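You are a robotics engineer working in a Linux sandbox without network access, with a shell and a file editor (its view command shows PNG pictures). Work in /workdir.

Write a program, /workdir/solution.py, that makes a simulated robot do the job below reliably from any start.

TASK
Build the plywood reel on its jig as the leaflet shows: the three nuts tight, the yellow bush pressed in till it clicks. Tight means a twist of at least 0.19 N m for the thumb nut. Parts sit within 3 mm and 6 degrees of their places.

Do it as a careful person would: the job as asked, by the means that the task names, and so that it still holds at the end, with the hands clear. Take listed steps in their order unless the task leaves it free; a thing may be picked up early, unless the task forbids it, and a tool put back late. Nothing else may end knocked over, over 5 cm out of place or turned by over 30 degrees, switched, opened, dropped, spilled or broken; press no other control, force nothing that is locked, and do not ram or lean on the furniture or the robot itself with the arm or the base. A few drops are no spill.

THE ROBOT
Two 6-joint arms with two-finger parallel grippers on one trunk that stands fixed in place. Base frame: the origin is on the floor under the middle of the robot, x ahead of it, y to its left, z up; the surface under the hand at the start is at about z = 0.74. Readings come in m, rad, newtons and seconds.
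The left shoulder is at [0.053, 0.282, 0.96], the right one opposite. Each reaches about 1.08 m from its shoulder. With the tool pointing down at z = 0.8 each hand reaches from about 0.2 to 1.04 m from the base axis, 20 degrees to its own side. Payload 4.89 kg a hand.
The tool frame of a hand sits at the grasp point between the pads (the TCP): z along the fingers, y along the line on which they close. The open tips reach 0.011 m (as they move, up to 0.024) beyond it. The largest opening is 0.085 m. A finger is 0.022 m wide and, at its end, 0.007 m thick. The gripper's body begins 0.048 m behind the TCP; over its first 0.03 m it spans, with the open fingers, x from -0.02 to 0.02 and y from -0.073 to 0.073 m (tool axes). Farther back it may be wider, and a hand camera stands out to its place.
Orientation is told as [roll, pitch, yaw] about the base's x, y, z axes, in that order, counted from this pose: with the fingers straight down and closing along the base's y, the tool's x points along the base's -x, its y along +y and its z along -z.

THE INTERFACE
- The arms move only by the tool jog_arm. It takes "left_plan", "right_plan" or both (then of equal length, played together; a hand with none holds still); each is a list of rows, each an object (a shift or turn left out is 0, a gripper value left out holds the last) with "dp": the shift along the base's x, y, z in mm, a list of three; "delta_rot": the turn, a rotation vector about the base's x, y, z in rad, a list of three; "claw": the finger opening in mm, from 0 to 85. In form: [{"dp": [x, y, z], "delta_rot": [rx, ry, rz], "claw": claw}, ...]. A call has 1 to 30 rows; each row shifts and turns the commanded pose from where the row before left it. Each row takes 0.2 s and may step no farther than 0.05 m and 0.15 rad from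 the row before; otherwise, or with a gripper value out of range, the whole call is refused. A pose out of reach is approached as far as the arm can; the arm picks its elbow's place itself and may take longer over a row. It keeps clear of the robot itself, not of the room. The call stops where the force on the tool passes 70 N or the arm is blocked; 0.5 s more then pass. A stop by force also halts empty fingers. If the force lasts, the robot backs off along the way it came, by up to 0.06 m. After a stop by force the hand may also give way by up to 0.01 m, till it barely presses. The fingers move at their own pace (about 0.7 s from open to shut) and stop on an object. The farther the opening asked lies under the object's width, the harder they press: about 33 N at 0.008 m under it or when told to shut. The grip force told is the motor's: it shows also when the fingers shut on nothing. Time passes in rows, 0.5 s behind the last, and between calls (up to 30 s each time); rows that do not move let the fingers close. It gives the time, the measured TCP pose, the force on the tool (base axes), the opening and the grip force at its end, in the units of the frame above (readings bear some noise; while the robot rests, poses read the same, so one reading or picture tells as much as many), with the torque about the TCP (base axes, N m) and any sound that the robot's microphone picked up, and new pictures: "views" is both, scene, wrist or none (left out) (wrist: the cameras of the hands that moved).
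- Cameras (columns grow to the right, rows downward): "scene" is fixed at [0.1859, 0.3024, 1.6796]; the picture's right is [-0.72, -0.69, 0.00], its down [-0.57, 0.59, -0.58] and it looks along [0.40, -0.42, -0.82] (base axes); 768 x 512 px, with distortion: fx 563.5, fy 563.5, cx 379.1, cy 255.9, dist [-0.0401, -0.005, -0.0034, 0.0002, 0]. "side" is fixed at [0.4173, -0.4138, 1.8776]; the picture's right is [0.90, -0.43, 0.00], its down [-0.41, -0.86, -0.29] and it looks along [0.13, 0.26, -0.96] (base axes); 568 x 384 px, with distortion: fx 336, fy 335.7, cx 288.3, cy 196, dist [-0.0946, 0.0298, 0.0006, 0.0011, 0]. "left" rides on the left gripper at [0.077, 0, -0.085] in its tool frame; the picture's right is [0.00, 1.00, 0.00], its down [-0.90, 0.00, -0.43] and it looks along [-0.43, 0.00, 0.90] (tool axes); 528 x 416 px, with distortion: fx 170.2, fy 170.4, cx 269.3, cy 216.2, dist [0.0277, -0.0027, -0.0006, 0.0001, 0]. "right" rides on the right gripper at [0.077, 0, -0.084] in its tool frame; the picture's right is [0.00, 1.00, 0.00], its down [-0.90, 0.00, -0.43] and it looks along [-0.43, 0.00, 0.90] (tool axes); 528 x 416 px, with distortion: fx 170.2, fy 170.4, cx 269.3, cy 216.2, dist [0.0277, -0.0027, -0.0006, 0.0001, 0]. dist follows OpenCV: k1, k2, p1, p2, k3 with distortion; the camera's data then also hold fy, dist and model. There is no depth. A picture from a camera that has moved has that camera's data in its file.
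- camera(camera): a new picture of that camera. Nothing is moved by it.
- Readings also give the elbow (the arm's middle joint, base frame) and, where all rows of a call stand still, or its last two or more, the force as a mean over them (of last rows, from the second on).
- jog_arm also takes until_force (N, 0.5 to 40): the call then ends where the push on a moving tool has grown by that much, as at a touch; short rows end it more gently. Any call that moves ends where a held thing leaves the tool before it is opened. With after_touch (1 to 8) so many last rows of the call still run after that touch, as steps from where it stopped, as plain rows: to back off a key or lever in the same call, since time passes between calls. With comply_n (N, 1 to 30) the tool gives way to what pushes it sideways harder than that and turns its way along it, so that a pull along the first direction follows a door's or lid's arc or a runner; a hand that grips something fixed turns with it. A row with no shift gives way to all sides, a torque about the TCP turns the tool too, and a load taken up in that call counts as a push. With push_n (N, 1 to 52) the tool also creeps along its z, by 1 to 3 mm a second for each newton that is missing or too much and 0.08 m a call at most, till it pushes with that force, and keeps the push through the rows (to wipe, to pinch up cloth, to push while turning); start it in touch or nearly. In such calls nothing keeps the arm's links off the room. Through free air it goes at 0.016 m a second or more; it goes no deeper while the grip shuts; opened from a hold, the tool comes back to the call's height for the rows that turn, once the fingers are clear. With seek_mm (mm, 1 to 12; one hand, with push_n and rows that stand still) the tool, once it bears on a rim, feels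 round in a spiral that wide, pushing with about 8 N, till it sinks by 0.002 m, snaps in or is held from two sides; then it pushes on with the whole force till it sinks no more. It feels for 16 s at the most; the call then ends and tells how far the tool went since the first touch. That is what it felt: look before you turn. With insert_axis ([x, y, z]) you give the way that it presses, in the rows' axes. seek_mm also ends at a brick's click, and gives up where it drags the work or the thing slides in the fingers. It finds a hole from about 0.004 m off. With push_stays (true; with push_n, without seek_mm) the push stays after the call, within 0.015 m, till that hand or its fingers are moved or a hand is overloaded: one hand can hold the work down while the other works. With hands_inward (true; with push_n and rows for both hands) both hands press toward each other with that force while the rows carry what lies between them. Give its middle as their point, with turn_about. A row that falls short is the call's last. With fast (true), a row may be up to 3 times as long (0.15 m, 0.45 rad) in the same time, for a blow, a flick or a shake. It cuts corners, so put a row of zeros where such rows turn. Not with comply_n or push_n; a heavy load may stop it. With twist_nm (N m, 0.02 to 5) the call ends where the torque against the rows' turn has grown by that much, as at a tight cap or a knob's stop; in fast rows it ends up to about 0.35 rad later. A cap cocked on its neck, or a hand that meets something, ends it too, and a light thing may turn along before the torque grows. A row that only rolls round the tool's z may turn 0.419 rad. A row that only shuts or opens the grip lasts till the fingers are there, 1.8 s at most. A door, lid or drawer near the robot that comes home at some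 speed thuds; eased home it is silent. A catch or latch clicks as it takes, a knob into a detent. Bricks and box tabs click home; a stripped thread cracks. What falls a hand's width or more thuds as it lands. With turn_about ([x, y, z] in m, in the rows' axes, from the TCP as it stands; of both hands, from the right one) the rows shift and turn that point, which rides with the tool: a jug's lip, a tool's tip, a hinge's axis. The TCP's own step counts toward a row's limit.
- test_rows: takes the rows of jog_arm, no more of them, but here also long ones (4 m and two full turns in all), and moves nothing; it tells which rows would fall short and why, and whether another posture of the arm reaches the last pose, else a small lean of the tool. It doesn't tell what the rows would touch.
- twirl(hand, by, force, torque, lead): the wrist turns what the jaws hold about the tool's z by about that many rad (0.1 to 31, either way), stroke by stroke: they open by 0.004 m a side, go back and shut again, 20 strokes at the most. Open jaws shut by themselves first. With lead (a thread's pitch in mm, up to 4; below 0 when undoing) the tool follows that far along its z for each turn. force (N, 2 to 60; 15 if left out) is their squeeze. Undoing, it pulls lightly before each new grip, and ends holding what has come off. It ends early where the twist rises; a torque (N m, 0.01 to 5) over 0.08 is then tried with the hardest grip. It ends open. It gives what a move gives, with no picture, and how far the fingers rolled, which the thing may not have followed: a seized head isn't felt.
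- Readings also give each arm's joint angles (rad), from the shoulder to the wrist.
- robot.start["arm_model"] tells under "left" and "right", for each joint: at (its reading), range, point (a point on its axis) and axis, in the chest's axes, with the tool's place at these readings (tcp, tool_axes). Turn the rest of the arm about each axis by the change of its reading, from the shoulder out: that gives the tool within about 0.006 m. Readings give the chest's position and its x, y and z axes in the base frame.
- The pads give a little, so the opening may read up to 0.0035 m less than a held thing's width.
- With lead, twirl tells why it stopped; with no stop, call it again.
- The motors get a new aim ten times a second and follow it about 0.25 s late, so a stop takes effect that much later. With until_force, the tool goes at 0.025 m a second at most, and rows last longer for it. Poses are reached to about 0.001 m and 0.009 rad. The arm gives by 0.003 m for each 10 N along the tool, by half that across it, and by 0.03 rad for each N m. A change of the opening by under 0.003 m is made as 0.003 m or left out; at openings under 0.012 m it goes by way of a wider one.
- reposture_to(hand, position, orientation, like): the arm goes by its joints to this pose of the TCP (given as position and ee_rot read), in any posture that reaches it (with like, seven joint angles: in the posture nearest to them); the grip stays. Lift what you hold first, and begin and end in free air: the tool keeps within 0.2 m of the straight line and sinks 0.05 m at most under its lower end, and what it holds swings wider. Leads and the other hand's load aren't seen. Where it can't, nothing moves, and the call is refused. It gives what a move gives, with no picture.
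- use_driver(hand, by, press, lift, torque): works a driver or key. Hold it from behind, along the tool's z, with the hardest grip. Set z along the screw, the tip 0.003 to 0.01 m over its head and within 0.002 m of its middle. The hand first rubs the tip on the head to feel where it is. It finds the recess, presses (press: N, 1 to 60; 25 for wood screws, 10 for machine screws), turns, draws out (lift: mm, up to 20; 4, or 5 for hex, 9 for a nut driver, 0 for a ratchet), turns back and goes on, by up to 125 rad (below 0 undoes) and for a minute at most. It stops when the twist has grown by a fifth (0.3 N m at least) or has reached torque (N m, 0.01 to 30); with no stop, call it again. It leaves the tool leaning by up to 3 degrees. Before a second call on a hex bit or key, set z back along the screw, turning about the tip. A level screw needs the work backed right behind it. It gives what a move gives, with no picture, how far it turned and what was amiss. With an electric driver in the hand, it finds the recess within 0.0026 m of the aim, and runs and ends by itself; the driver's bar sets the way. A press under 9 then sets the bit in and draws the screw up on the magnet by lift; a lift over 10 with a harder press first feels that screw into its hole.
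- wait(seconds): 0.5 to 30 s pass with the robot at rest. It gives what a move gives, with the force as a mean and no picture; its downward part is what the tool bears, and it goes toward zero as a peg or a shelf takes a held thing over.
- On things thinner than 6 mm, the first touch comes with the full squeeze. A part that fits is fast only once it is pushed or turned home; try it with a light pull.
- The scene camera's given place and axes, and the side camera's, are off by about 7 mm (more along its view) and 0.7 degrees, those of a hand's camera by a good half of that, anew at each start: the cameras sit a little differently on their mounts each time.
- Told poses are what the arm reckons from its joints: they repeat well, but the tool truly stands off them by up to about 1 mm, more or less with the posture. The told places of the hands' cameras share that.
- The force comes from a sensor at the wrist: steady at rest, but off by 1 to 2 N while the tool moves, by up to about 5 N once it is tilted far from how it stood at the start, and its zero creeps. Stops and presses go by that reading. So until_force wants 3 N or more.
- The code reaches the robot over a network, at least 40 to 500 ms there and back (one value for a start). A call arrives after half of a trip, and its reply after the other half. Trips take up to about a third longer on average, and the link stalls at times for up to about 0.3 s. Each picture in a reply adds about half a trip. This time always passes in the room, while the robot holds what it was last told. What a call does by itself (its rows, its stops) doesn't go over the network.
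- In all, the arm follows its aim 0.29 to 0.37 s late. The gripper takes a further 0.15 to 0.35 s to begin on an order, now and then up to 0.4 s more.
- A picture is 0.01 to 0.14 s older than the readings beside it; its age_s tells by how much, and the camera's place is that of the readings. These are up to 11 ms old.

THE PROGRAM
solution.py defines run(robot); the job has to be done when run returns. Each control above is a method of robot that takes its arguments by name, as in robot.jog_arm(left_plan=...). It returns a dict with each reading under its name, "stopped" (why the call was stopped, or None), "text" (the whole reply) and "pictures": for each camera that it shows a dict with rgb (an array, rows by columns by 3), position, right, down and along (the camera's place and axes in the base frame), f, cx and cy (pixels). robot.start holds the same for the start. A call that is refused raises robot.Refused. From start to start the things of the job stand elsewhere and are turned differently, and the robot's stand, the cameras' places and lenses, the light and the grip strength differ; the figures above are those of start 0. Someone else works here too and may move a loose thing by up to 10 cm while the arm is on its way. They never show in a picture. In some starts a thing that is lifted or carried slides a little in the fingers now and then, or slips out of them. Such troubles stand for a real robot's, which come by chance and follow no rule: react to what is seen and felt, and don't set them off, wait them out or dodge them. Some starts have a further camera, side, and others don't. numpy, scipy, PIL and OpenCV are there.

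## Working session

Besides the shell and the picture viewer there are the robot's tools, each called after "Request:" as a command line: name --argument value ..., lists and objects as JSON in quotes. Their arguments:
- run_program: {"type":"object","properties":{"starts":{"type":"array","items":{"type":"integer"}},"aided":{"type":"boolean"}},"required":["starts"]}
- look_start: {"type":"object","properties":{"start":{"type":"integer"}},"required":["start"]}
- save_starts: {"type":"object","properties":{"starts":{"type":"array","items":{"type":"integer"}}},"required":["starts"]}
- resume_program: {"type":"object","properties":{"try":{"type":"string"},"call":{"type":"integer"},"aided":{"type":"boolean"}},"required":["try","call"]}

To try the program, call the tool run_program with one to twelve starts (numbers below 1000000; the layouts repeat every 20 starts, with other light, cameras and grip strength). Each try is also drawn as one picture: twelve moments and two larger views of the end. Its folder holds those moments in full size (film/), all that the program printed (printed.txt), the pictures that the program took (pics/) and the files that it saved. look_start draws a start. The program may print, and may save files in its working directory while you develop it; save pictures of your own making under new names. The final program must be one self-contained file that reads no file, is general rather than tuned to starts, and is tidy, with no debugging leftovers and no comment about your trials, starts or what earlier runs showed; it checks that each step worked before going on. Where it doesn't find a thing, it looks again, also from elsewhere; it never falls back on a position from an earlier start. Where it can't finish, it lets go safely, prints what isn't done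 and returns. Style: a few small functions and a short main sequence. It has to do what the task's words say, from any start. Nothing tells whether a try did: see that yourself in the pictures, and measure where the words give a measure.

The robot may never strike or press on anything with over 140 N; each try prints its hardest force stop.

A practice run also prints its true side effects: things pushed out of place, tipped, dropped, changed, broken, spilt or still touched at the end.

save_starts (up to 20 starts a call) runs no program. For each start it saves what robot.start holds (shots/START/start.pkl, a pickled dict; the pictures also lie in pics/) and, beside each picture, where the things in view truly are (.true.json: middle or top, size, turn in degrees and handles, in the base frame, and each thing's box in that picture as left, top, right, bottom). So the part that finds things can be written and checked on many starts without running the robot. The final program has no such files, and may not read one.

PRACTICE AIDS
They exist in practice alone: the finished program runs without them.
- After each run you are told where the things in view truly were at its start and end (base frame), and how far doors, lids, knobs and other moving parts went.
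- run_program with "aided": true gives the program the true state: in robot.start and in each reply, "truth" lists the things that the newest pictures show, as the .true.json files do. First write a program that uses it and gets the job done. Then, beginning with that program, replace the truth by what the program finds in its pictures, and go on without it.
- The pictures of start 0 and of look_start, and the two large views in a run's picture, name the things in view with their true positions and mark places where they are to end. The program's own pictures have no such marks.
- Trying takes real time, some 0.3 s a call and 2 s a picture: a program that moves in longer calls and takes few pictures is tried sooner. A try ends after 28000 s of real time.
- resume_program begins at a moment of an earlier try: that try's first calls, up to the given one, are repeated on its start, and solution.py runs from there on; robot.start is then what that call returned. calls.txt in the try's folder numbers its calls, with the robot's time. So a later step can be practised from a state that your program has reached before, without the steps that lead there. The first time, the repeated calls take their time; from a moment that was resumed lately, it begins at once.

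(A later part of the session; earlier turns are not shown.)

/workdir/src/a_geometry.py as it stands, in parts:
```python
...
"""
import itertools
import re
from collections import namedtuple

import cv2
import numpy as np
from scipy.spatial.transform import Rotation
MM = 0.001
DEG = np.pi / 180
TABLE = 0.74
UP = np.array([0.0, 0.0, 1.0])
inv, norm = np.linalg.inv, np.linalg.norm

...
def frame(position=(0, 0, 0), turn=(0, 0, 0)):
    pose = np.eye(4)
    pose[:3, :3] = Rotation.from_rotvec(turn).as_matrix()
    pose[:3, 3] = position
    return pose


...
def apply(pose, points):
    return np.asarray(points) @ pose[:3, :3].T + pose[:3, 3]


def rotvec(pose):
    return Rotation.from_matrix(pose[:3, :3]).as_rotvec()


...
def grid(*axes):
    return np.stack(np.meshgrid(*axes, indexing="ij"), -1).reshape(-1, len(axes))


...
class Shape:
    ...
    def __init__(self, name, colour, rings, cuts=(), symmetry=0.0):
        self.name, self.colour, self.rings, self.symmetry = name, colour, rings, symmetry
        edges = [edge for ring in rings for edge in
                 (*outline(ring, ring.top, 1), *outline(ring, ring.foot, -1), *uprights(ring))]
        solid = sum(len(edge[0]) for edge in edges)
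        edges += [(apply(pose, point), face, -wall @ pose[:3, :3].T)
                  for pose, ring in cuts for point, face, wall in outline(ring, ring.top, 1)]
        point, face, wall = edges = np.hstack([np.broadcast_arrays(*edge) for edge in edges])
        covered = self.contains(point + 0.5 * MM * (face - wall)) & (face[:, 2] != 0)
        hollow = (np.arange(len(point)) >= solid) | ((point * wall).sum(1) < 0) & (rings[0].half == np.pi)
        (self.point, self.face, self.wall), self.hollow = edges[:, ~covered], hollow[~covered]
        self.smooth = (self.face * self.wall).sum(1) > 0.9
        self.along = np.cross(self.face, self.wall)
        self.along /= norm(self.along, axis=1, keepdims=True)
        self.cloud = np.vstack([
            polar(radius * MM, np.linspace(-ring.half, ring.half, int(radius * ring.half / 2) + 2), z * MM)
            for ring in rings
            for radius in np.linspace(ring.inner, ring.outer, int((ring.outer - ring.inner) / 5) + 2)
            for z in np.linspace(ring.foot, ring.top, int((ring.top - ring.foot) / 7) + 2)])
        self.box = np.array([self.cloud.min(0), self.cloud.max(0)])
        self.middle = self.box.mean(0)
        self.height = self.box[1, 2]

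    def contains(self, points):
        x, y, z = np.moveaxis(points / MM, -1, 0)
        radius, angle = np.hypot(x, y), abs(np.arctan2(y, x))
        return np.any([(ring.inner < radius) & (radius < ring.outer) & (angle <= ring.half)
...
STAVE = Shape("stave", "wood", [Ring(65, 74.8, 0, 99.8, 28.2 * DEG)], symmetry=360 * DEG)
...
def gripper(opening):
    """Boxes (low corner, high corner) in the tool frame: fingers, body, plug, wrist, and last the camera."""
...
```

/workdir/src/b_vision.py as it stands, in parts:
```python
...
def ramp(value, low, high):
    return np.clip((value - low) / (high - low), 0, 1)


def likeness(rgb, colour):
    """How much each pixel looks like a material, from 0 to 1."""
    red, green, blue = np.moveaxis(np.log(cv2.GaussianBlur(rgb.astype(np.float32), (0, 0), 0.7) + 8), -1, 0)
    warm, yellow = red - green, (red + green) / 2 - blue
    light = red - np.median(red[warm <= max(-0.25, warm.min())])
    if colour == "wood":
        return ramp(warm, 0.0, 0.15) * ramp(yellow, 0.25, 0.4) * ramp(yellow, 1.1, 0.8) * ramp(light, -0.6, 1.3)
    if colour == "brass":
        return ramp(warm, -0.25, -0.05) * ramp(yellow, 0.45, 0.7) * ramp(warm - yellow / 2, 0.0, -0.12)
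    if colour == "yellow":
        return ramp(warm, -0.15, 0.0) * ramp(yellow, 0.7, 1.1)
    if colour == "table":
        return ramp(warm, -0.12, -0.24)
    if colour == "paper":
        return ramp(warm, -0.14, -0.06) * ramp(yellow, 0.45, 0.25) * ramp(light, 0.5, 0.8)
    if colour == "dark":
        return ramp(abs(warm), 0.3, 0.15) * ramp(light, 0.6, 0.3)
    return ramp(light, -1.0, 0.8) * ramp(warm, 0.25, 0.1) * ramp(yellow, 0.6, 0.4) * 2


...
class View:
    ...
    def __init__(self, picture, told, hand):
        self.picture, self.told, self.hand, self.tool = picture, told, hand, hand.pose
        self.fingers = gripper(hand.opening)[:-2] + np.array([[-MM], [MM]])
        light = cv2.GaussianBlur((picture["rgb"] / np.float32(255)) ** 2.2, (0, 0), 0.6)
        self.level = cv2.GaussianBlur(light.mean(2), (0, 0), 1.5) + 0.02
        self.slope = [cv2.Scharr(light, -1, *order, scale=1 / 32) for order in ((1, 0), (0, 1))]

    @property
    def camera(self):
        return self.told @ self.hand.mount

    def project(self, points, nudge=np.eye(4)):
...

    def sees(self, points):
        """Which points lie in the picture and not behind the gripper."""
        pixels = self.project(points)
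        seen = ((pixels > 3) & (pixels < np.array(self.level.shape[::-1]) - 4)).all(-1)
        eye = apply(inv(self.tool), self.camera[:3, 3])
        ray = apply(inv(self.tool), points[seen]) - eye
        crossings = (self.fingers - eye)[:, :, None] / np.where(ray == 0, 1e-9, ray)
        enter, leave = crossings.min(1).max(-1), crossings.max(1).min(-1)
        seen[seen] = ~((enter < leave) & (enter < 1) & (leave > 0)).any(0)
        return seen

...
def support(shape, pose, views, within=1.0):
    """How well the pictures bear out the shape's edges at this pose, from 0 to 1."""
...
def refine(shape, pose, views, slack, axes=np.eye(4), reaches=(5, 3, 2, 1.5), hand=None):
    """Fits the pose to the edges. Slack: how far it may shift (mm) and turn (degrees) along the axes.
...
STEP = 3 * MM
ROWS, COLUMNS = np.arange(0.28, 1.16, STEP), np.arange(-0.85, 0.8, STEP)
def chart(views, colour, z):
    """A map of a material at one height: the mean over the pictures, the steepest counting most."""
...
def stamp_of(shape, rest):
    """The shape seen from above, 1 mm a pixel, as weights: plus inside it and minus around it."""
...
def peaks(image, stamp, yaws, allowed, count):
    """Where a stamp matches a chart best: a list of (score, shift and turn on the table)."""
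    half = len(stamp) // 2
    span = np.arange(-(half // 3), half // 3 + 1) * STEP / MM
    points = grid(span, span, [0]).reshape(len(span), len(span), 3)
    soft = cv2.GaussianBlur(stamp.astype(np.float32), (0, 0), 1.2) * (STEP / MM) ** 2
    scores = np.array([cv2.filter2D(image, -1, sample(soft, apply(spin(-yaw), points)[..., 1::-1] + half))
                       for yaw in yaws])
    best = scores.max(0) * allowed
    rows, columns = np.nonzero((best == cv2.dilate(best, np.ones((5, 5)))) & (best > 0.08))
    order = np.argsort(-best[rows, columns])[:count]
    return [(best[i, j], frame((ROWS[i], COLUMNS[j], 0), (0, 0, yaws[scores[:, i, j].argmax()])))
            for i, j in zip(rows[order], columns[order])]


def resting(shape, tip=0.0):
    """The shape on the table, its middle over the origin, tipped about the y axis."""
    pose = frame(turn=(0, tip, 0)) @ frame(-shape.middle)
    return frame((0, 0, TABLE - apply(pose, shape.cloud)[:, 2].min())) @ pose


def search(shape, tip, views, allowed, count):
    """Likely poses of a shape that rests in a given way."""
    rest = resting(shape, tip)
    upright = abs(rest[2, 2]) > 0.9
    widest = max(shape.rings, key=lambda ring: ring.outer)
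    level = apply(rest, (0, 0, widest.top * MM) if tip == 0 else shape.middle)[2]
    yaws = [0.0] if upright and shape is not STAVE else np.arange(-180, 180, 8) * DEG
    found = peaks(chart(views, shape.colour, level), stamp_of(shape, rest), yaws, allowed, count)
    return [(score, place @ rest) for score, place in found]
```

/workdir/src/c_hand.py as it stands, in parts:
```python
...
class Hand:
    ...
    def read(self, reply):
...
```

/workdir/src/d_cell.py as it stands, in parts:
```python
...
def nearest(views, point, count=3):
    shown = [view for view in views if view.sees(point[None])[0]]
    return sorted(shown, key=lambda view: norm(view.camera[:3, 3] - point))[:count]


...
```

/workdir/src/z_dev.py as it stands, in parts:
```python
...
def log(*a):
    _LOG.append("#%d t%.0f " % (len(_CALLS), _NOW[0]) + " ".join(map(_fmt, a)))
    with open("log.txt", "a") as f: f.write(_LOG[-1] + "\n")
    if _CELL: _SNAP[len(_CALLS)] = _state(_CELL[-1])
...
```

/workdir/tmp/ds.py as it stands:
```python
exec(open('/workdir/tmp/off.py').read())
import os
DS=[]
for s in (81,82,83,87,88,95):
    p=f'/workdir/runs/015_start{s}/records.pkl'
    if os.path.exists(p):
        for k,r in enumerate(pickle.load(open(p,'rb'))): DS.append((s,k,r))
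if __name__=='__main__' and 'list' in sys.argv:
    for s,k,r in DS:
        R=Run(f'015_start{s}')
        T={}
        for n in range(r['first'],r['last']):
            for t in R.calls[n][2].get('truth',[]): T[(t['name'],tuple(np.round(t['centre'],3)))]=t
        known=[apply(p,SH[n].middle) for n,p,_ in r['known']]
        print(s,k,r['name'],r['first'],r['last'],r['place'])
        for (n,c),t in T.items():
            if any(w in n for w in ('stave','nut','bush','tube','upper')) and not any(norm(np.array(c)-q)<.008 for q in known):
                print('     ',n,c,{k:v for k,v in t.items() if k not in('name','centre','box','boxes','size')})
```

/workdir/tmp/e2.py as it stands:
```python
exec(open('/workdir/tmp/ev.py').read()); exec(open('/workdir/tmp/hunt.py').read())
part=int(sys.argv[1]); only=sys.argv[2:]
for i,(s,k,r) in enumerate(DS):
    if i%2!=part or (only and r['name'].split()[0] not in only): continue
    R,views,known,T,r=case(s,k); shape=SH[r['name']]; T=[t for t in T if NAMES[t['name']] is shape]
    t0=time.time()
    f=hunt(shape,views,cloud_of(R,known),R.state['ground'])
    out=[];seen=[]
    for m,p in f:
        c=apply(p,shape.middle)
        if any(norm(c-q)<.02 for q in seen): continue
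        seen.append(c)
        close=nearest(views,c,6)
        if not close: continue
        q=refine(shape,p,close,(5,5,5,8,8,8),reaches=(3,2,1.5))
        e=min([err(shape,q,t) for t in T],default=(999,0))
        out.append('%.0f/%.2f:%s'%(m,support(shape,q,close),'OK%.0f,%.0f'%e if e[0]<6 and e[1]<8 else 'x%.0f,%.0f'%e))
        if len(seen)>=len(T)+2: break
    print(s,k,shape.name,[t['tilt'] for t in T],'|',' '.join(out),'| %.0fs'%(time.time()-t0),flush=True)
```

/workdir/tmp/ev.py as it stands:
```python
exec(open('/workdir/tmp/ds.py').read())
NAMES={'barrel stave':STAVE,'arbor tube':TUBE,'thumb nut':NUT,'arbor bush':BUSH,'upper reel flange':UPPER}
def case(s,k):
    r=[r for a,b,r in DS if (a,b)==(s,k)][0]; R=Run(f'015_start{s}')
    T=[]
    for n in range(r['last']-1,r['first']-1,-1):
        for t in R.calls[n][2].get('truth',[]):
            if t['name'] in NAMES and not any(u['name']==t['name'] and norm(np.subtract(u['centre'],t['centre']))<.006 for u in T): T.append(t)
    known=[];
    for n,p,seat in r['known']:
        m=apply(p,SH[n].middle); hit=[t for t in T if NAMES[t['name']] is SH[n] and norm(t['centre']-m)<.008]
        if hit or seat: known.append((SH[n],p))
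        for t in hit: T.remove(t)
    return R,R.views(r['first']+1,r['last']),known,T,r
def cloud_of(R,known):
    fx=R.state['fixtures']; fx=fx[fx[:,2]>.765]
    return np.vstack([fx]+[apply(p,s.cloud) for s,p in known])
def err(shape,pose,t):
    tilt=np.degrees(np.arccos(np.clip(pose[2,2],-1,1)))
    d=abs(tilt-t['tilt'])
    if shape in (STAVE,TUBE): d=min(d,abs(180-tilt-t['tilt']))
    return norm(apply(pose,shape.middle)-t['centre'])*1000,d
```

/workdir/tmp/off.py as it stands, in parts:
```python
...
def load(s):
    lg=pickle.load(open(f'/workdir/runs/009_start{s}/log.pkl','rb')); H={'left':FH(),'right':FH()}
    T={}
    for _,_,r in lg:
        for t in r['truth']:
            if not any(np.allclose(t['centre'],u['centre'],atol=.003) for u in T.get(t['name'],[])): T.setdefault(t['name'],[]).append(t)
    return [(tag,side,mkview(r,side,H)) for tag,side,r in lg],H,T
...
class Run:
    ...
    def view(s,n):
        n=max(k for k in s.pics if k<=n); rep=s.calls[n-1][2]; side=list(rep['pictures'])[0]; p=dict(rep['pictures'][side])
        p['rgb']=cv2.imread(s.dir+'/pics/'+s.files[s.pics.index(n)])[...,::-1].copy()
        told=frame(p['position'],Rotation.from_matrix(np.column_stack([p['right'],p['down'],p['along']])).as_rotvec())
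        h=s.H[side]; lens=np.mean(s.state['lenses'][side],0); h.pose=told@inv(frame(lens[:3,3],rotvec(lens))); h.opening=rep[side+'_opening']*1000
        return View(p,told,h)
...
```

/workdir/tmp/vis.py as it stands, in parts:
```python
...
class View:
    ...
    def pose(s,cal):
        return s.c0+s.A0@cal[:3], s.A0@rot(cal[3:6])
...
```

View /workdir/tmp/m.png

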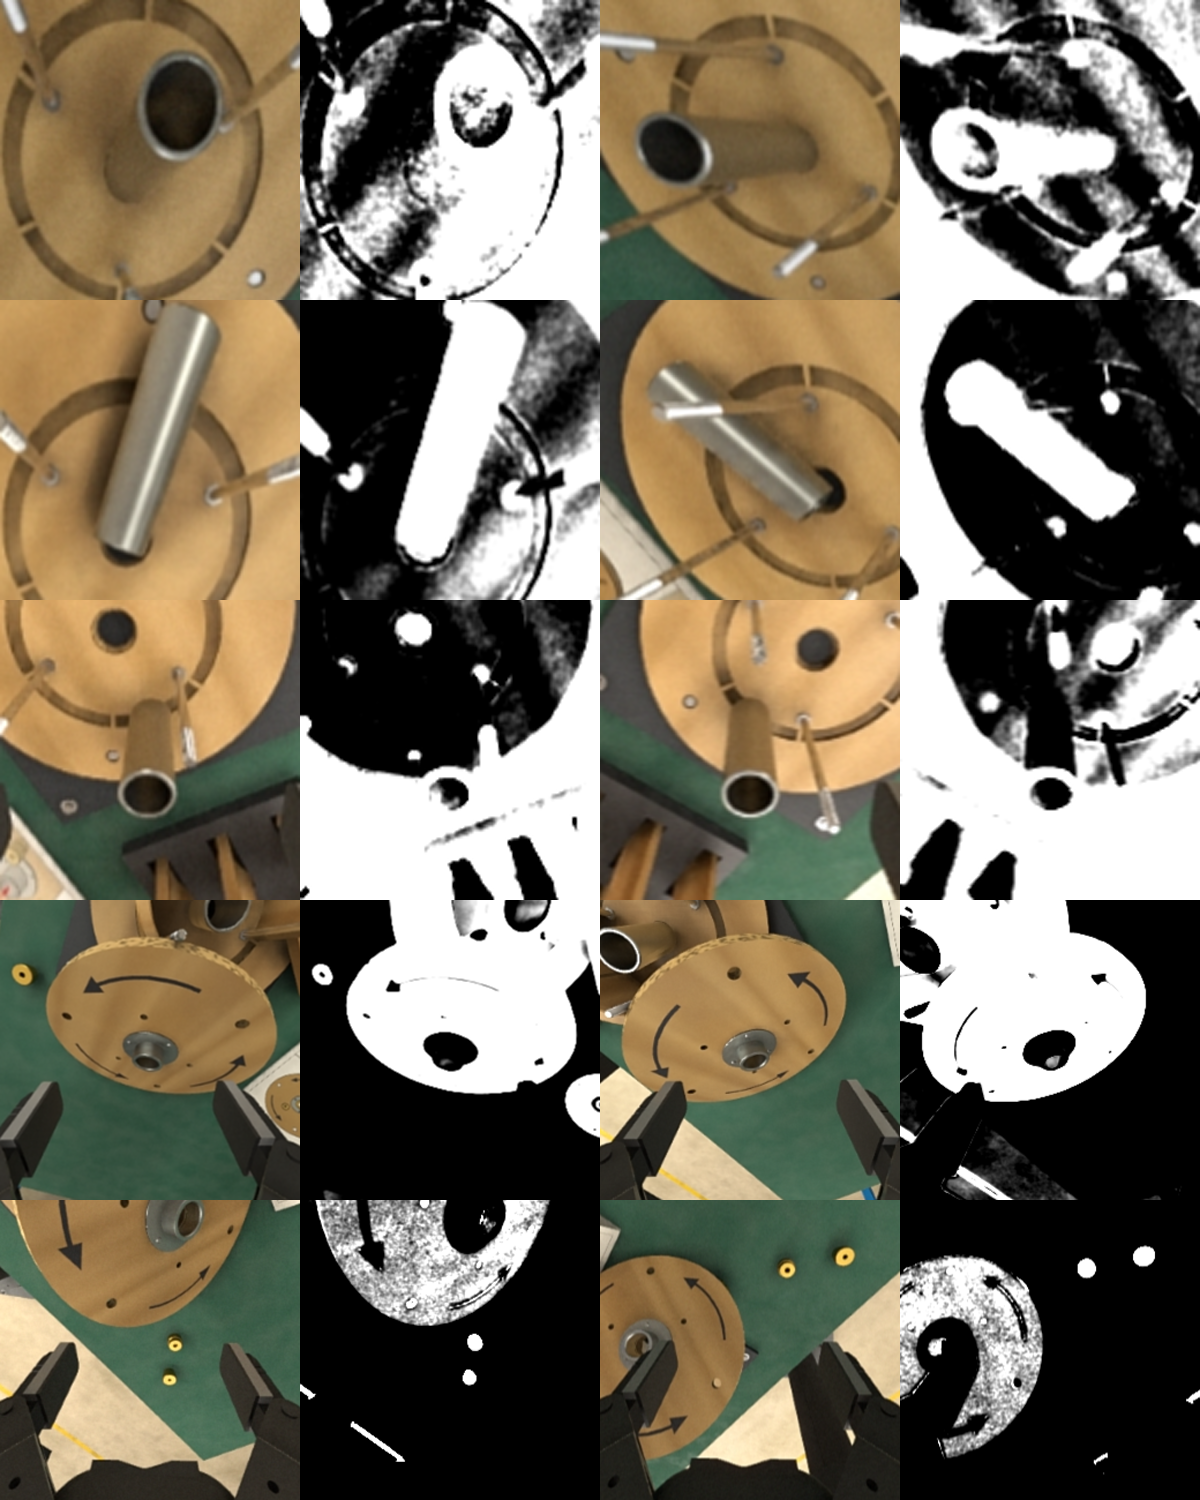

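```bash
cd /workdir && cat > tmp/hunt.py <<'EOF'
def blur(image, width):
    return cv2.GaussianBlur(image.astype(np.float32), (0, 0), width)


class Clues:
    """What one picture says for an edge of some colour at any place, with the known things as a screen."""

    def __init__(self, view, colour, known):
        self.view, self.eye = view, view.camera[:3, 3]
        depth = np.full(view.level.shape, 9, np.float32)
        np.minimum.at(depth, self.cells(view.project(known)), norm(known - self.eye, axis=1))
        self.depth = cv2.erode(depth, np.ones((5, 5)))
        for box in view.fingers:
            corners = view.project(apply(view.tool, grid(*box.T)))
            cv2.fillConvexPoly(self.depth, cv2.convexHull(corners.round().astype(np.int32)), 0)
        self.depth[[0, -1]] = self.depth[:, [0, -1]] = 0
        self.tint = cv2.dilate(ramp(likeness(view.picture["rgb"], colour), 0.05, 0.3), np.ones((5, 5)))
        if colour == "steel": self.tint[:] = 1
        ways = np.arange(6) * 30 * DEG
        strength = np.array([norm(view.slope[0] * np.cos(way) + view.slope[1] * np.sin(way), axis=2) for way in ways])
        self.edges = ramp(strength / view.level, 0.04, 0.2) * ramp(strength / (strength.max(0) + 1e-6), 0.8, 0.95)
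        self.edges *= self.tint

    def cells(self, pixels):
        return tuple(np.clip(pixels[..., 1 - k] + 0.5, 0, self.view.level.shape[k] - 1).astype(int) for k in (0, 1))

    def soften(self, width):
        plain = 0.15 * (1 - blur(self.tint, width)) + 0.03
        self.maps = np.array([(blur(edges, width) - blur(edges, 3 * width)) * (1 + width / 1.5) - plain
                              for edges in self.edges])

    def at(self, points, along=None):
        pixels, distance = self.view.project(points), norm(points - self.eye, axis=-1)
        cells = self.cells(pixels)
        if along is None:
            value = self.maps.max(0)[cells]
        else:
            du, dv = np.moveaxis(self.view.project(points + MM * along) - pixels, -1, 0)
            value = self.maps[(np.round(np.arctan2(du, -dv) / (30 * DEG)).astype(int) % 6, *cells)]
        return value * (distance < self.depth[cells]) * 0.3 / distance


def top(merit, count):
    return np.argsort(-merit)[:count]


def guesses(shape, clues, spots, rng, count):
    spots = spots[top(sum(clue.at(spots) for clue in clues), 3000)]
    ways = Rotation.random(40, random_state=rng)
    merit = sum(clue.at(np.repeat(spots[:, None], len(ways), 1), ways.apply(UP)) for clue in clues)
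    chosen = rng.choice(top(merit.max(1), 600), count)
    sample = rng.choice(np.flatnonzero(~shape.smooth | (rng.random(len(shape.smooth)) < 0.15)), count)
    wall = shape.wall[sample]
    along = shape.along[sample] * rng.choice([-1, 1], (count, 1))
    rolls = Rotation.from_euler("z", rng.uniform(0, 2 * np.pi, (count, 1)))
    turns = (ways[merit.argmax(1)[chosen]] * rolls).as_matrix() @ np.stack([wall, np.cross(along, wall), along], 1)
    return turns, spots[chosen] + np.einsum("nij,nj->ni", turns, shape.middle - shape.point[sample])


def hunt(shape, views, known, ground, place, N=12000, dbg=None, seed=0):
    rng = np.random.default_rng(seed)
    clues = [Clues(view, shape.colour, known) for view in views]
    spots = place + rng.normal(size=(1000000, 3)) * rng.uniform(0.05, 0.3, (1000000, 1))
    spots[:, 2] = TABLE + rng.uniform(0.05, 0.4, len(spots)) ** 2
    cell = ((spots[:, :2] - [ROWS[0], COLUMNS[0]]) / STEP).astype(int).clip(0, np.subtract(ground.shape, 1))
    spots = spots[ground[tuple(cell.T)] > 0].astype(np.float32)
    for clue in clues: clue.soften(1.5)
    turns, middles = guesses(shape, clues, spots, rng, N)
    if dbg: dbg('seed', turns, middles, None)
    size = norm(shape.box[1] - shape.middle)

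    def score(turns, middles, some):
        point, face, wall, along = (vectors[some] @ turns.transpose(0, 2, 1) for vectors in
                                    (shape.point - shape.middle, shape.face, shape.wall, shape.along))
        point += middles[:, None]
        total = -np.clip((TABLE - point[..., 2].min(1)) / 0.005 - 1, 0, None) * 3
        for clue in clues:
            ray = clue.eye - point
            a, b = ((normal * ray).sum(-1) / norm(ray, axis=-1) for normal in (face, wall))
            shown = np.where(shape.smooth[some], abs(a + b) < 0.5, (a > 0) | (b > 0) & ~shape.hollow[some])
            total += (shown * clue.at(point, along)).sum(1)
        return total

    for width, keep, rounds in (3, N // 10, 1), (3, N // 30, 8), (2, N // 100, 14), (1.2, 40, 30):
        for clue in clues: clue.soften(width)
        some = rng.permutation(len(shape.point))[:int(160 / width) + 20]
        merit = score(turns, middles, some)
        for _ in range(rounds - 1):
            stride = width * 1.5 * MM * rng.uniform(0.2, 1.5, (len(middles), 1))
            turned = Rotation.from_rotvec(rng.normal(size=middles.shape) * stride / size * 1.5).as_matrix() @ turns
            shifted = middles + rng.normal(size=middles.shape) * stride
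            tried = score(turned, shifted, some)
            better = tried > merit
            turns[better], middles[better], merit[better] = turned[better], shifted[better], tried[better]
        best = top(merit, keep)
        turns, middles, merit = turns[best], middles[best], merit[best]
        if dbg: dbg(width, turns, middles, merit)
    return [(m, frame(p, Rotation.from_matrix(t).as_rotvec()) @ frame(-shape.middle)) for m, t, p in zip(merit, turns, middles)]
EOF
sed -i "s/; fx=fx\[fx\[:,2\]>.765\]//" tmp/ev.py
sed -i "s/R.state\['ground'\])/R.state['ground'],r['place'])/; s/if i%2!=part or/if i%2!=part or (s,k) in ((87,7),(87,8),(87,9)) or/" tmp/e2.py
cat > tmp/both.sh <<'EOF'
export OMP_NUM_THREADS=1 OPENBLAS_NUM_THREADS=1
f=$1; shift
python3 $f 0 "$@" > tmp/o0 2>&1 & python3 $f 1 "$@" > tmp/o1 2>&1; wait; sort tmp/o0 tmp/o1
EOF
sh tmp/both.sh tmp/e2.py
```

```text
81 0 stave [90] | 318/0.63:OK1,0 | 15s
81 1 stave [21, 90] | 298/0.61:OK1,0 | 15s
82 0 stave [90, 22] | 256/0.80:OK1,1 | 18s
82 1 stave [90, 107, 22] | 298/0.75:OK1,0 241/0.81:OK2,0 185/0.80:OK1,1 | 18s
82 2 nut [0] | 236/0.54:x3,172 | 17s
82 3 nut [0, 0] | 238/0.52:x4,176 | 17s
82 4 nut [0, 90, 0] | 160/0.82:OK0,3 155/0.50:x5,176 | 16s
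82 5 bush [180] | 258/0.85:OK1,1 | 17s
83 0 tube [9] | 172/0.71:OK1,0 95/0.44:x18,4 74/0.35:x37,27 | 18s
83 1 stave [73] | 232/0.80:OK1,0 105/0.43:x19,1 | 22s
83 2 stave [90, 73] | 227/0.79:OK1,2 218/0.92:OK1,0 149/0.56:x25,2 | 21s
83 3 upper flange [31] | 193/0.83:OK1,0 66/0.67:x20,119 31/0.22:x65,147 | 17s
83 4 bush [0] | 159/0.42:x10,168 | 17s
87 0 tube [90] | 88/0.35:x292,1 70/0.76:OK1,1 70/0.15:x176,80 | 16s
87 1 stave [98] | 180/0.79:OK1,0 107/0.48:x34,3 102/0.25:x228,52 | 18s
87 2 stave [54, 98] | 210/0.72:OK1,1 125/0.65:x9,3 104/0.36:x25,7 96/0.29:x80,23 | 19s
87 3 stave [54, 98, 90] | 166/0.71:OK1,0 141/0.57:OK3,1 137/0.45:x44,1 132/0.62:OK4,3 106/0.39:x46,8 | 19s
87 4 stave [54, 90, 98, 90] | 290/0.83:OK1,0 | 17s
87 5 stave [90, 54, 90, 98, 90] | 341/0.69:OK1,0 | 19s
87 6 upper flange [39] | 133/0.58:OK1,0 32/0.47:x26,104 21/0.27:x64,111 | 20s
88 0 stave [0] | 98/0.28:x65,30 84/0.28:x45,30 72/0.30:x40,40 | 21s
88 1 stave [90, 0] | 189/0.74:OK1,0 73/0.40:x27,32 67/0.33:x82,10 | 19s
95 0 tube [0] | 267/0.83:OK1,0 | 20s
95 1 stave [90, 24, 22] | 229/0.83:OK1,0 180/0.67:OK1,1 145/0.81:OK0,0 123/0.56:x22,25 106/0.43:x20,9 | 18s
95 2 stave [75, 90, 24, 22] | 285/0.92:OK0,1 208/0.76:OK0,0 | 21s
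95 3 stave [76, 90, 24, 104, 22] | 302/0.78:OK1,1 191/0.79:OK0,0 164/0.63:OK1,1 141/0.52:x21,24 115/0.45:x25,6 115/0.40:x30,62 | 22s
```

```bash
cd /workdir && for s in 60 63 64 66 68 69 70 71 72 73; do echo "== $s"; awk '/gripped upper/{f=1} f&&/confirm nut/{exit} f' runs/013_start$s/log.txt | grep -E "in hand|lowered|sought|RETRY|confirm" | cut -c1-170; done; python3 - <<'EOF'
import pickle,numpy as np
np.set_printoptions(precision=3,suppress=True)
s=pickle.load(open('/workdir/shots/0/start.pkl','rb'))
for side in ('left','right'):
    m=s['arm_model'][side]
    for k in m: print(side,k,np.array(m[k]).round(3).tolist())
EOF
```

```text
== 60
#209 t453 in hand upper flange <0.3 0.1 -0.2|0.0 0.5 0.0> 0.72 <0.4 0.2 -0.2|0.1 0.4 0.1> 0.73
#219 t466 lowered True 6.43 (-0.30 0.40 -1.20)
#220 t471 sought  it sank and bears again, or is held fro -0.46 <1.1 -1.3 -0.5|-0.5 -0.2 -0.3>
#223 t474 confirm upper flange <1.3 -0.7 0.2|0.0 -0.3 -0.2> 0.72
== 63
#214 t477 in hand upper flange <0.0 -0.1 -0.2|-0.1 0.3 0.3> 0.74 <0.1 -0.1 -0.2|-0.2 0.3 0.2> 0.75
#220 t486 lowered False 0.19 (-0.70 -0.50 -2.10)
#223 t491 confirm upper flange <-0.2 -0.3 0.1|-0.0 -0.4 -0.1> 0.76
== 64
#198 t384 in hand upper flange <0.3 0.7 -0.2|-0.0 0.1 -0.0> 0.75 <0.4 0.9 -0.2|0.1 0.0 0.2> 0.76
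#204 t392 lowered False 0.41 (0.90 -0.30 -4.00)
#207 t396 confirm upper flange <0.0 0.0 0.1|-0.1 -0.5 -0.0> 0.77
== 66
#218 t440 in hand upper flange <-0.1 -0.1 -0.1|-0.1 0.2 -0.1> 0.74 <-0.1 -0.1 -0.0|-0.2 0.2 -0.1> 0.75
#228 t453 lowered False 0.52 (-0.70 -0.70 -2.90)
#231 t457 confirm upper flange <0.2 0.4 -0.0|-0.0 -0.5 -0.3> 0.75
== 68
#213 t389 in hand upper flange <-0.3 0.2 -0.1|-0.2 -0.1 0.0> 0.76 <-0.4 0.2 -0.1|-0.2 -0.0 0.0> 0.77
#217 t394 lowered True 5.74 (0.00 1.40 -3.20)
#218 t398 sought  it sank and bears again, or is held fro -0.16 <0.2 0.9 -0.2|0.6 -0.4 0.1>
#221 t401 confirm upper flange <-0.1 0.6 0.1|-0.1 -0.3 -0.1> 0.75
== 69
#224 t523 in hand upper flange <0.5 0.8 -0.1|-0.0 -0.1 0.3> 0.75 <0.5 1.1 -0.1|0.0 -0.1 0.3> 0.76
#228 t529 lowered False 0.36 (-0.60 -0.80 -2.50)
#231 t533 confirm upper flange <-0.5 0.8 0.4|0.2 -0.3 0.0> 0.82
== 70
#221 t451 in hand upper flange <-0.1 1.0 0.2|-0.1 0.2 -0.3> 0.70 <0.3 1.3 0.3|-0.0 0.0 -0.2> 0.73
#229 t461 lowered True 4.87 (-0.50 1.30 -3.70)
#230 t471 sought  it sank and bears again, or is held fro -0.53 <-0.2 -0.8 -0.5|0.2 0.2 0.8>
#233 t475 confirm upper flange <-0.1 0.2 -0.1|-0.2 -0.2 0.0> 0.81
== 71
#206 t400 in hand upper flange <0.6 0.4 -0.1|-0.2 -0.3 -0.3> 0.74 <0.7 0.4 -0.1|-0.2 -0.3 -0.3> 0.75
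#214 t410 lowered True 5.92 (-0.90 0.10 -1.10)
#215 t428 sought  3.94 <-1.2 2.5 3.9|1.2 0.1 -1.7>
#217 t430 in hand upper flange <0.1 0.2 0.8|-0.1 -0.3 -0.5> 0.26 <-1.4 0.2 8.7|-0.1 -1.9 -0.7> 0.37
#227 t440 lowered True 27.47 (-0.90 -0.50 -0.70)
#228 t447 sought  it sank and bears again, or is held fro -4.41 <1.2 1.6 -4.4|1.6 0.4 -0.8>
#231 t451 confirm upper flange <-0.1 1.2 4.8|2.3 -3.2 0.4> 0.77
#231 t451 RETRY the upper flange is not down in its seat
== 72
#200 t435 in hand upper flange <-0.1 -0.1 -0.2|-0.0 -0.4 0.1> 0.78 <-0.0 -0.1 -0.2|-0.0 -0.4 0.1> 0.78
#204 t440 lowered True 36.32 (-1.10 -0.40 -2.50)
#205 t445 sought  it sank and bears again, or is held fro -0.08 <-0.2 -1.9 -0.1|-0.7 0.1 -0.8>
#208 t449 confirm upper flange <-0.5 -1.8 0.2|0.0 -0.5 -0.4> 0.76
== 73
#232 t466 in hand upper flange <0.0 -0.2 -0.1|0.1 -0.4 -0.2> 0.78 <-0.1 -0.3 -0.1|0.0 -0.3 -0.2> 0.77
#238 t474 lowered False 0.28 (0.30 0.80 -2.10)
#241 t478 confirm upper flange <-0.1 -0.3 0.1|-0.1 -0.4 -0.2> 0.75
left at [0.05, 0.281, 0.0, 1.599, 1.881, 1.57, 0.05]
left range [[-2.967, 2.967], [-1.658, 1.955], [0.0, 0.0], [0.035, 2.862], [-1.152, 4.765], [-2.967, 2.967], [-3.054, 3.054]]
left point [[0.06, 0.42, 0.0], [0.053, 0.282, 0.0], [0.053, 0.282, 0.0], [0.177, 0.407, 0.408], [0.55, 0.388, 0.289], [0.544, 0.262, 0.289], [0.644, 0.257, 0.189]]
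left axis [[0.0, 0.0, -1.0], [0.05, 0.999, 0.0], [0.0, 0.0, 0.0], [0.05, 0.999, 0.0], [-0.05, -0.999, 0.0], [0.999, -0.05, 0.001], [-0.001, 0.001, 1.0]]Traceback (most recent call last):
  File "<stdin>", line 6, in <module>
numpy._core._exceptions._UFuncOutputCastingError: Cannot cast ufunc 'multiply' output from dtype('float64') to dtype('bool') with casting rule 'same_kind'
```

```bash
cd /workdir && cat runs/015_start*/log.txt | grep "in hand" | cut -c1-150 | head -30; cat runs/015_start*/log.txt | grep -E "lowered|sought" | cut -c1-150 | head -40
```

```text
#61 t166 in hand tube <-0.2 0.3 -0.2|0.2 -0.1 0.0> 0.85 0.85 [0.0 0.0]
#177 t414 in hand stave <0.4 0.3 0.0|0.2 -0.0 -0.2> 0.81 0.81 [0.0 0.0]
#61 t170 in hand tube <1.2 -0.0 -1.4|-0.0 -0.4 0.0> 0.76 0.75 [1.5 -1.5]
#133 t328 in hand stave <0.1 -0.3 -0.0|-0.1 -0.1 -0.1> 0.75 0.75 [0.0 0.0]
#156 t374 in hand stave <0.1 -0.3 0.0|-0.1 -0.1 -0.1> 0.58 0.58 [0.0 0.0]
#178 t408 in hand stave <0.2 -0.0 -0.2|0.1 -0.0 0.1> 0.81 0.81 [0.0 0.0]
#248 t553 in hand upper flange <0.1 -0.2 0.3|-0.0 0.1 -0.3> 0.75 0.75 [0.0 0.0]
#159 t377 in hand stave <-0.8 0.2 0.1|-0.0 -0.3 -0.9> 0.75 0.73 [0.0 -1.5]
#176 t404 in hand stave <-0.2 -0.0 -0.1|0.1 0.2 0.2> 0.80 0.80 [0.0 0.0]
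#194 t440 in hand stave <0.1 -0.4 0.1|-0.3 -0.1 -0.1> 0.60 0.60 [0.0 0.0]
#264 t578 in hand stave <0.3 0.1 -0.0|0.1 -0.2 -0.3> 0.80 0.80 [0.0 0.0]
#358 t692 in hand stave <0.3 0.3 -0.1|0.2 0.2 -0.4> 0.74 0.74 [0.0 0.0]
#61 t179 in hand tube <0.1 0.5 -0.0|0.1 -0.2 -0.0> 0.82 0.82 [0.0 0.0]
#183 t465 in hand stave <0.1 0.6 -0.2|0.1 -0.2 0.2> 0.80 0.80 [-1.5 1.5]
#168 t368 in hand stave <-0.1 -0.5 -0.1|-0.2 0.0 -0.1> 0.64 0.64 [1.5 1.5]
#284 t583 in hand upper flange <-0.2 -0.6 0.2|0.4 -0.0 0.0> 0.75 0.75 [0.0 1.5]
#297 t615 in hand upper flange <-0.3 -0.3 -2.4|-0.8 0.9 -0.1> 0.54 0.41 [0.0 -1.5]
#304 t637 in hand upper flange <-0.6 -0.2 0.2|-0.2 1.2 1.0> 0.49 0.49 [0.0 0.0]
#65 t172 lowered True 3.74 (0.20 -0.40 -3.80)
#66 t189 sought  -0.56 <0.5 -0.2 -0.6|-0.6 -0.2 -1.1>
#69 t180 lowered True 3.90 (-0.10 -0.30 -3.60)
#70 t198 sought  0.60 <-0.3 0.4 0.6|-0.6 -0.2 0.3>
#137 t334 lowered False -0.09 (-1.60 0.00 1.10)
#164 t384 lowered False 0.31 (-1.20 0.40 1.90)
#188 t421 lowered False -0.09 (-1.40 0.20 1.40)
#254 t562 lowered True 5.50 (0.40 0.60 -2.40)
#255 t569 sought  it sank and bears again, or is held fro -0.10 <-1.0 1.7 -0.1|-0.2 -0.0 -0.5>
#163 t382 lowered False -0.61 (0.70 -0.40 0.20)
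#180 t409 lowered False -0.03 (-0.20 0.20 2.80)
#200 t448 lowered False -0.09 (-0.50 0.00 2.00)
#270 t585 lowered False 0.19 (-1.10 -0.20 2.90)
#364 t698 lowered False -0.33 (-0.40 0.30 2.20)
#71 t194 lowered True 4.13 (0.80 0.00 -1.90)
#72 t212 sought  -0.56 <0.5 1.4 -0.6|-0.1 0.1 -0.5>
#174 t374 lowered False -0.15 (-0.90 -0.50 0.90)
#294 t595 lowered True 9.05 (0.60 -0.60 -5.20)
#295 t613 sought  4.65 <-0.8 0.6 4.7|2.9 -0.9 -0.3>
#301 t621 lowered True 10.99 (0.10 0.40 -4.00)
#302 t635 sought  it sank and bears again, or is held fro 7.00 <1.7 1.0 7.1|3.0 -3.1 1.5>
#310 t645 lowered True 10.60 (1.20 0.40 -4.30)
#311 t661 sought  it sank and bears again, or is held fro 6.49 <1.2 1.2 6.5|4.3 -1.7 -0.5>
```

```bash
cd /workdir && cp -r src tmp/src_ctx3 && python3 - <<'EOF'
import re
p='src/a_geometry.py'; s=open(p).read()
s=s.replace("import itertools\nimport re\nfrom collections import namedtuple\n","from collections import namedtuple\nfrom copy import copy\nfrom functools import cache, partial\n")
s=s.replace('''        self.height = self.box[1, 2]
''','''        self.height = self.box[1, 2]
        self.widest = max(rings, key=lambda ring: ring.outer)
        self.flip = frame((0, 0, (self.widest.foot + self.widest.top) * MM), (np.pi, 0, 0))
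        self.reversible = len(rings) == 1
''')
open(p,'w').write(s)

p='src/b_vision.py'; s=open(p).read()
s=s.replace('''def likeness(rgb, colour):
    """How much each pixel looks like a material, from 0 to 1."""
    red, green, blue = np.moveaxis(np.log(cv2.GaussianBlur(rgb.astype(np.float32), (0, 0), 0.7) + 8), -1, 0)
''','''def blur(image, width):
    return cv2.GaussianBlur(image.astype(np.float32), (0, 0), width)


def likeness(rgb, colour):
    """How much each pixel looks like a material, from 0 to 1."""
    red, green, blue = np.moveaxis(np.log(blur(rgb, 0.7) + 8), -1, 0)
''')
s=s.replace('''        light = cv2.GaussianBlur((picture["rgb"] / np.float32(255)) ** 2.2, (0, 0), 0.6)
        self.level = cv2.GaussianBlur(light.mean(2), (0, 0), 1.5) + 0.02
        self.slope = [cv2.Scharr(light, -1, *order, scale=1 / 32) for order in ((1, 0), (0, 1))]
''','''        light = blur((picture["rgb"] / 255) ** 2.2, 0.6)
        self.level = blur(light.mean(2), 1.5) + 0.02
        self.slope = [cv2.Scharr(light, -1, *order, scale=1 / 32) for order in ((1, 0), (0, 1))]
        self.depth = np.full(self.level.shape, 9, np.float32)  # how far each pixel sees
''')
s=s.replace('''    def sees(self, points):
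        """Which points lie in the picture and not behind the gripper."""
        pixels = self.project(points)
        seen = ((pixels > 3) & (pixels < np.array(self.level.shape[::-1]) - 4)).all(-1)
''','''    def cells(self, pixels):
        return tuple(np.clip(pixels[..., 1 - k] + 0.5, 0, self.level.shape[k] - 1).astype(int) for k in (0, 1))

    def screened(self, points):
        """The same view, knowing that these points hide what lies behind them."""
        view, distance = copy(self), norm(points - self.camera[:3, 3], axis=1)
        for size, within in (5, 9), (9, 0.2), (13, 0.12):
            depth = np.full_like(self.depth, 9)
            np.minimum.at(depth, self.cells(self.project(points[distance < within])), distance[distance < within])
            view.depth = np.minimum(view.depth, cv2.erode(depth, np.ones((size, size))))
        return view

    def sees(self, points):
        """Which points lie in the picture and not behind the gripper or the screen."""
        pixels = self.project(points)
        seen = ((pixels > 3) & (pixels < np.array(self.level.shape[::-1]) - 4)).all(-1)
        seen &= norm(points - self.camera[:3, 3], axis=-1) < self.depth[self.cells(pixels)] + 8 * MM
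''')
s=s.replace("soft = cv2.GaussianBlur(stamp.astype(np.float32), (0, 0), 1.2) * (STEP / MM) ** 2","soft = blur(stamp, 1.2) * (STEP / MM) ** 2")
i=s.index("def search(shape, tip")
s=s[:i]+'''def standing(shape, views, ground, count):
    """Likely poses of a shape that stands upright on the table."""
    rest = resting(shape)
    yaws = np.arange(-180, 180, 8) * DEG if shape is STAVE else [0.0]
    image = chart(views, shape.colour, TABLE + shape.widest.top * MM)
    return [place @ rest for _, place in peaks(image, stamp_of(shape, rest), yaws, ground, count)]


def on_chart(points):
    cells = np.round((points[:, :2] - [ROWS[0], COLUMNS[0]]) / STEP).astype(int)
    return tuple(cells.clip(0, [len(ROWS) - 1, len(COLUMNS) - 1]).T)


# ---------------------------------------------------------------- fallen parts

class Clues:
    """What one view says for an edge of a thing of some colour, at any place and in any direction."""

    def __init__(self, view, colour):
        self.view, self.eye, self.depth = view, view.camera[:3, 3], view.depth.copy()
        self.depth[[0, -1]] = self.depth[:, [0, -1]] = 0
        for box in view.fingers:
            corners = view.project(apply(view.tool, grid(*box.T)))
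            cv2.fillConvexPoly(self.depth, cv2.convexHull(corners.round().astype(np.int32)), 0)
        mirror = colour == "steel"
        self.tint = cv2.dilate(ramp(likeness(view.picture["rgb"], colour) + mirror, 0.05, 0.3), np.ones((5, 5)))
        strength = np.array([norm(view.slope[0] * np.cos(way) + view.slope[1] * np.sin(way), axis=2)
                             for way in np.arange(6) * 30 * DEG])
        self.edges = ramp(strength / view.level, 0.04, 0.2) * ramp(strength / (strength.max(0) + 1e-6), 0.8, 0.95)
        self.soften(1.5)

    def soften(self, width):
        plain = 0.15 * (1 - blur(self.tint, width)) + 0.03
        self.maps = np.array([(blur(edges, width) - blur(edges, 3 * width)) * (1 + width / 1.5) - plain
                              for edges in self.edges * self.tint])

    def at(self, points, along=None):
        pixels, distance = self.view.project(points), norm(points - self.eye, axis=-1)
        cells = self.view.cells(pixels)
        if along is None:
            value = self.maps.max(0)[cells]
        else:
            du, dv = np.moveaxis(self.view.project(points + MM * along) - pixels, -1, 0)
            value = self.maps[(np.round(np.arctan2(du, -dv) / (30 * DEG)).astype(int) % 6, *cells)]
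        return value * (distance < self.depth[cells]) * 0.3 / distance


def leading(merit, count):
    return np.argsort(-merit)[:count]


def guesses(shape, clues, spots, count):
    """Turns and middles that each lay some edge of the shape along an edge seen at one of the spots."""
    spots = spots[leading(sum(clue.at(spots) for clue in clues), 3000)]
    ways = Rotation.random(40, random_state=RANDOM)
    merit = sum(clue.at(np.repeat(spots[:, None], len(ways), 1), ways.apply(UP)) for clue in clues)
    chosen = RANDOM.choice(leading(merit.max(1), 600), count)
    edge = RANDOM.choice(np.flatnonzero(~shape.smooth | (RANDOM.random(len(shape.smooth)) < 0.15)), count)
    wall, along = shape.wall[edge], shape.along[edge] * RANDOM.choice([-1, 1], (count, 1))
    rolls = Rotation.from_rotvec(RANDOM.uniform(-np.pi, np.pi, (count, 1)) * UP)
    turns = (ways[merit.argmax(1)[chosen]] * rolls).as_matrix() @ np.stack([wall, np.cross(along, wall), along], 1)
    return turns, spots[chosen] + np.einsum("nij,nj->ni", turns, shape.middle - shape.point[edge])


def merit_of(shape, edges, clues, turns, middles):
    """How much the clues speak for the shape at each of many poses."""
    point, face, wall, along = (vectors[edges] @ turns.transpose(0, 2, 1) for vectors in
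                                (shape.point - shape.middle, shape.face, shape.wall, shape.along))
    point += middles[:, None]
    merit = -3 * np.maximum((TABLE - point[..., 2].min(1)) / (5 * MM) - 1, 0)
    for clue in clues:
        ray = clue.eye - point
        a, b = ((normal * ray).sum(-1) / norm(ray, axis=-1) for normal in (face, wall))
        shown = np.where(shape.smooth[edges], abs(a + b) < 0.5, (a > 0) | (b > 0) & ~shape.hollow[edges])
        merit += (shown * clue.at(point, along)).sum(1)
    return merit


def lying(shape, views, ground, place):
    """Likely poses of a shape that lies any way, mostly near a place: many guesses climb toward the clues."""
    clues = [Clues(view, shape.colour) for view in views]
    spots = place + RANDOM.normal(size=(1000000, 3)) * RANDOM.uniform(0.05, 0.3, (1000000, 1))
    spots[:, 2] = TABLE + RANDOM.uniform(0.05, 0.4, len(spots)) ** 2
    turns, middles = guesses(shape, clues, spots[ground[on_chart(spots)] > 0], 12000)
    for width, rounds, keep in (3, 0, 1200), (3, 7, 400), (2, 14, 120), (1.2, 30, 40):
        for clue in clues:
            clue.soften(width)
        judge = partial(merit_of, shape, RANDOM.permutation(len(shape.point))[:int(160 / width) + 20], clues)
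        merit = judge(turns, middles)
        for _ in range(rounds):
            shift, turn = RANDOM.normal(size=(2, len(merit), 3)) * RANDOM.uniform(0.3, 2.2, (len(merit), 1)) * width * MM
            turned = Rotation.from_rotvec(1.5 * turn / norm(shape.box[1] - shape.middle)).as_matrix() @ turns
            tried = judge(turned, middles + shift)
            up = tried > merit
            turns[up], middles[up], merit[up] = turned[up], (middles + shift)[up], tried[up]
        turns, middles = turns[leading(merit, keep)], middles[leading(merit, keep)]
    apart = [k for k in range(len(middles)) if norm(middles[:k] - middles[k], axis=1).min(initial=1) > 0.012]
    return [frame(middles[k], rotvec(turns[k])) @ frame(-shape.middle) for k in apart[:4]]
'''
open(p,'w').write(s)
p='src/a_geometry.py'; s=open(p).read()
s=s.replace("inv, norm = np","RANDOM = np.random.default_rng(0)\ninv, norm = np")
open(p,'w').write(s)
EOF
cat > tmp/e3.py <<'EOF'
exec(open('/workdir/tmp/ev.py').read())
part=int(sys.argv[1]); only=sys.argv[2:]
def settle(shape,pose,views):
    close=nearest(views,apply(pose,shape.middle),6)
    if not close: return 0,pose
    fits=[]
    for p in [pose] if shape.reversible else [pose,pose@shape.flip]:
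        p=refine(shape,p,close,(5,5,5,8,8,8),reaches=(3,2,1.5)); fits.append((support(shape,p,close),p))
    return max(fits,key=lambda f:f[0])
for i,(s,k,r) in enumerate(DS):
    if i%2!=part or (s,k) in ((87,7),(87,8),(87,9)) or (only and r['name'].split()[0] not in only): continue
    R,views,known,T,r=case(s,k); shape=SH[r['name']]; T=[t for t in T if NAMES[t['name']] is shape]
    t0=time.time(); out=[]
    for tag,vs in (('survey',views[5:]),('all',views)):
        kn=list(known); out.append('| '+tag)
        for _ in range(min(len(T),3)):
            sv=[v.screened(cloud_of(R,kn)) for v in vs]
            fits=sorted((settle(shape,p,sv) for p in lying(shape,sv,R.state['ground'],r['place'])),key=lambda f:-f[0])
            q,p=fits[0]; e=min([err(shape,p,t) for t in T],default=(999,0))
            out.append('%.2f:%s'%(q,'OK%.0f,%.0f'%e if e[0]<6 and e[1]<8 else 'XX%.0f,%.0f'%e)+('(%.2f)'%fits[1][0] if len(fits)>1 else ''))
            kn.append((shape,p))
    print(s,k,shape.name,[t['tilt'] for t in T],' '.join(out),'| %.0fs'%(time.time()-t0),flush=True)
EOF
timeout 570 sh tmp/both.sh tmp/e3.py || sort tmp/o0 tmp/o1
```

```text
81 0 stave [90] | survey 0.66:OK1,1 | all 0.63:OK1,0 | 31s
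81 1 stave [21, 90] | survey 0.66:OK1,1 0.55:OK4,7(0.38) | all 0.61:OK1,0 0.70:OK1,1(0.63) | 67s
82 0 stave [90, 22] | survey 0.85:OK1,0(0.25) 0.86:OK1,0(0.79) | all 0.84:OK1,1 0.85:OK1,0(0.85) | 65s
82 1 stave [90, 107, 22] | survey 0.73:OK1,0(0.63) 0.84:OK1,0(0.74) 0.84:OK1,0(0.57) | all 0.84:OK1,0(0.75) 0.75:OK1,0 0.86:OK2,0(0.82) | 86s
82 2 nut [0] | survey 0.85:OK1,3 | all 0.83:OK1,3 | 27s
82 3 nut [0, 0] | survey 0.85:OK1,4(0.83) 0.84:OK1,2 | all 0.83:OK1,2 0.84:OK1,3 | 64s
82 4 nut [0, 90, 0] | survey 0.86:OK1,4(0.51) 0.63:XX11,37 0.82:OK1,4(0.53) | all 0.82:OK0,2(0.79) 0.79:OK0,3(0.63) 0.59:XX444,58(0.50) | 95s
82 5 bush [180] | survey 0.71:OK1,2 | all 0.85:OK1,1 | 30s
83 0 tube [9] | survey 0.73:OK1,0(0.30) | all 0.72:OK1,0(0.33) | 31s
83 1 stave [73] | survey 0.86:OK1,1 | all 0.86:OK1,1 | 26s
83 2 stave [90, 73] | survey 0.88:OK1,0(0.86) 0.86:OK0,1 | all 0.92:OK1,0(0.84) 0.94:OK1,0(0.83) | 60s
83 3 upper flange [31] | survey 0.68:XX20,118(0.67) | all 0.68:XX20,118(0.41) | 31s
83 4 bush [0] | survey 0.80:OK2,7 | all 0.85:OK1,5 | 28s
87 0 tube [90] | survey 0.29:XX291,56(0.21) | all 0.31:XX284,1(0.28) | 32s
87 1 stave [98] | survey 0.79:OK1,0(0.52) | all 0.29:XX119,44(0.27) | 35s
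87 2 stave [54, 98] | survey 0.79:OK1,0(0.67) 0.67:OK1,1(0.58) | all 0.82:OK1,0(0.72) 0.73:OK1,1(0.48) | 63s
87 3 stave [54, 98, 90] | survey 0.74:OK1,1(0.64) 0.79:OK2,0(0.69) 0.69:OK1,0(0.53) | all 0.72:OK1,1(0.71) 0.74:XX18,0(0.72) 0.80:OK1,1(0.45) | 95s
87 4 stave [54, 90, 98, 90] | survey 0.84:OK2,0 0.79:OK2,0(0.74) 0.64:OK5,0(0.51) | all 0.87:OK1,0 0.88:OK1,0(0.51) 0.93:XX220,89(0.88) | 96s
87 6 upper flange [39] | survey 0.72:OK1,0(0.61) | all 0.76:XX20,102(0.75) | 36s
```

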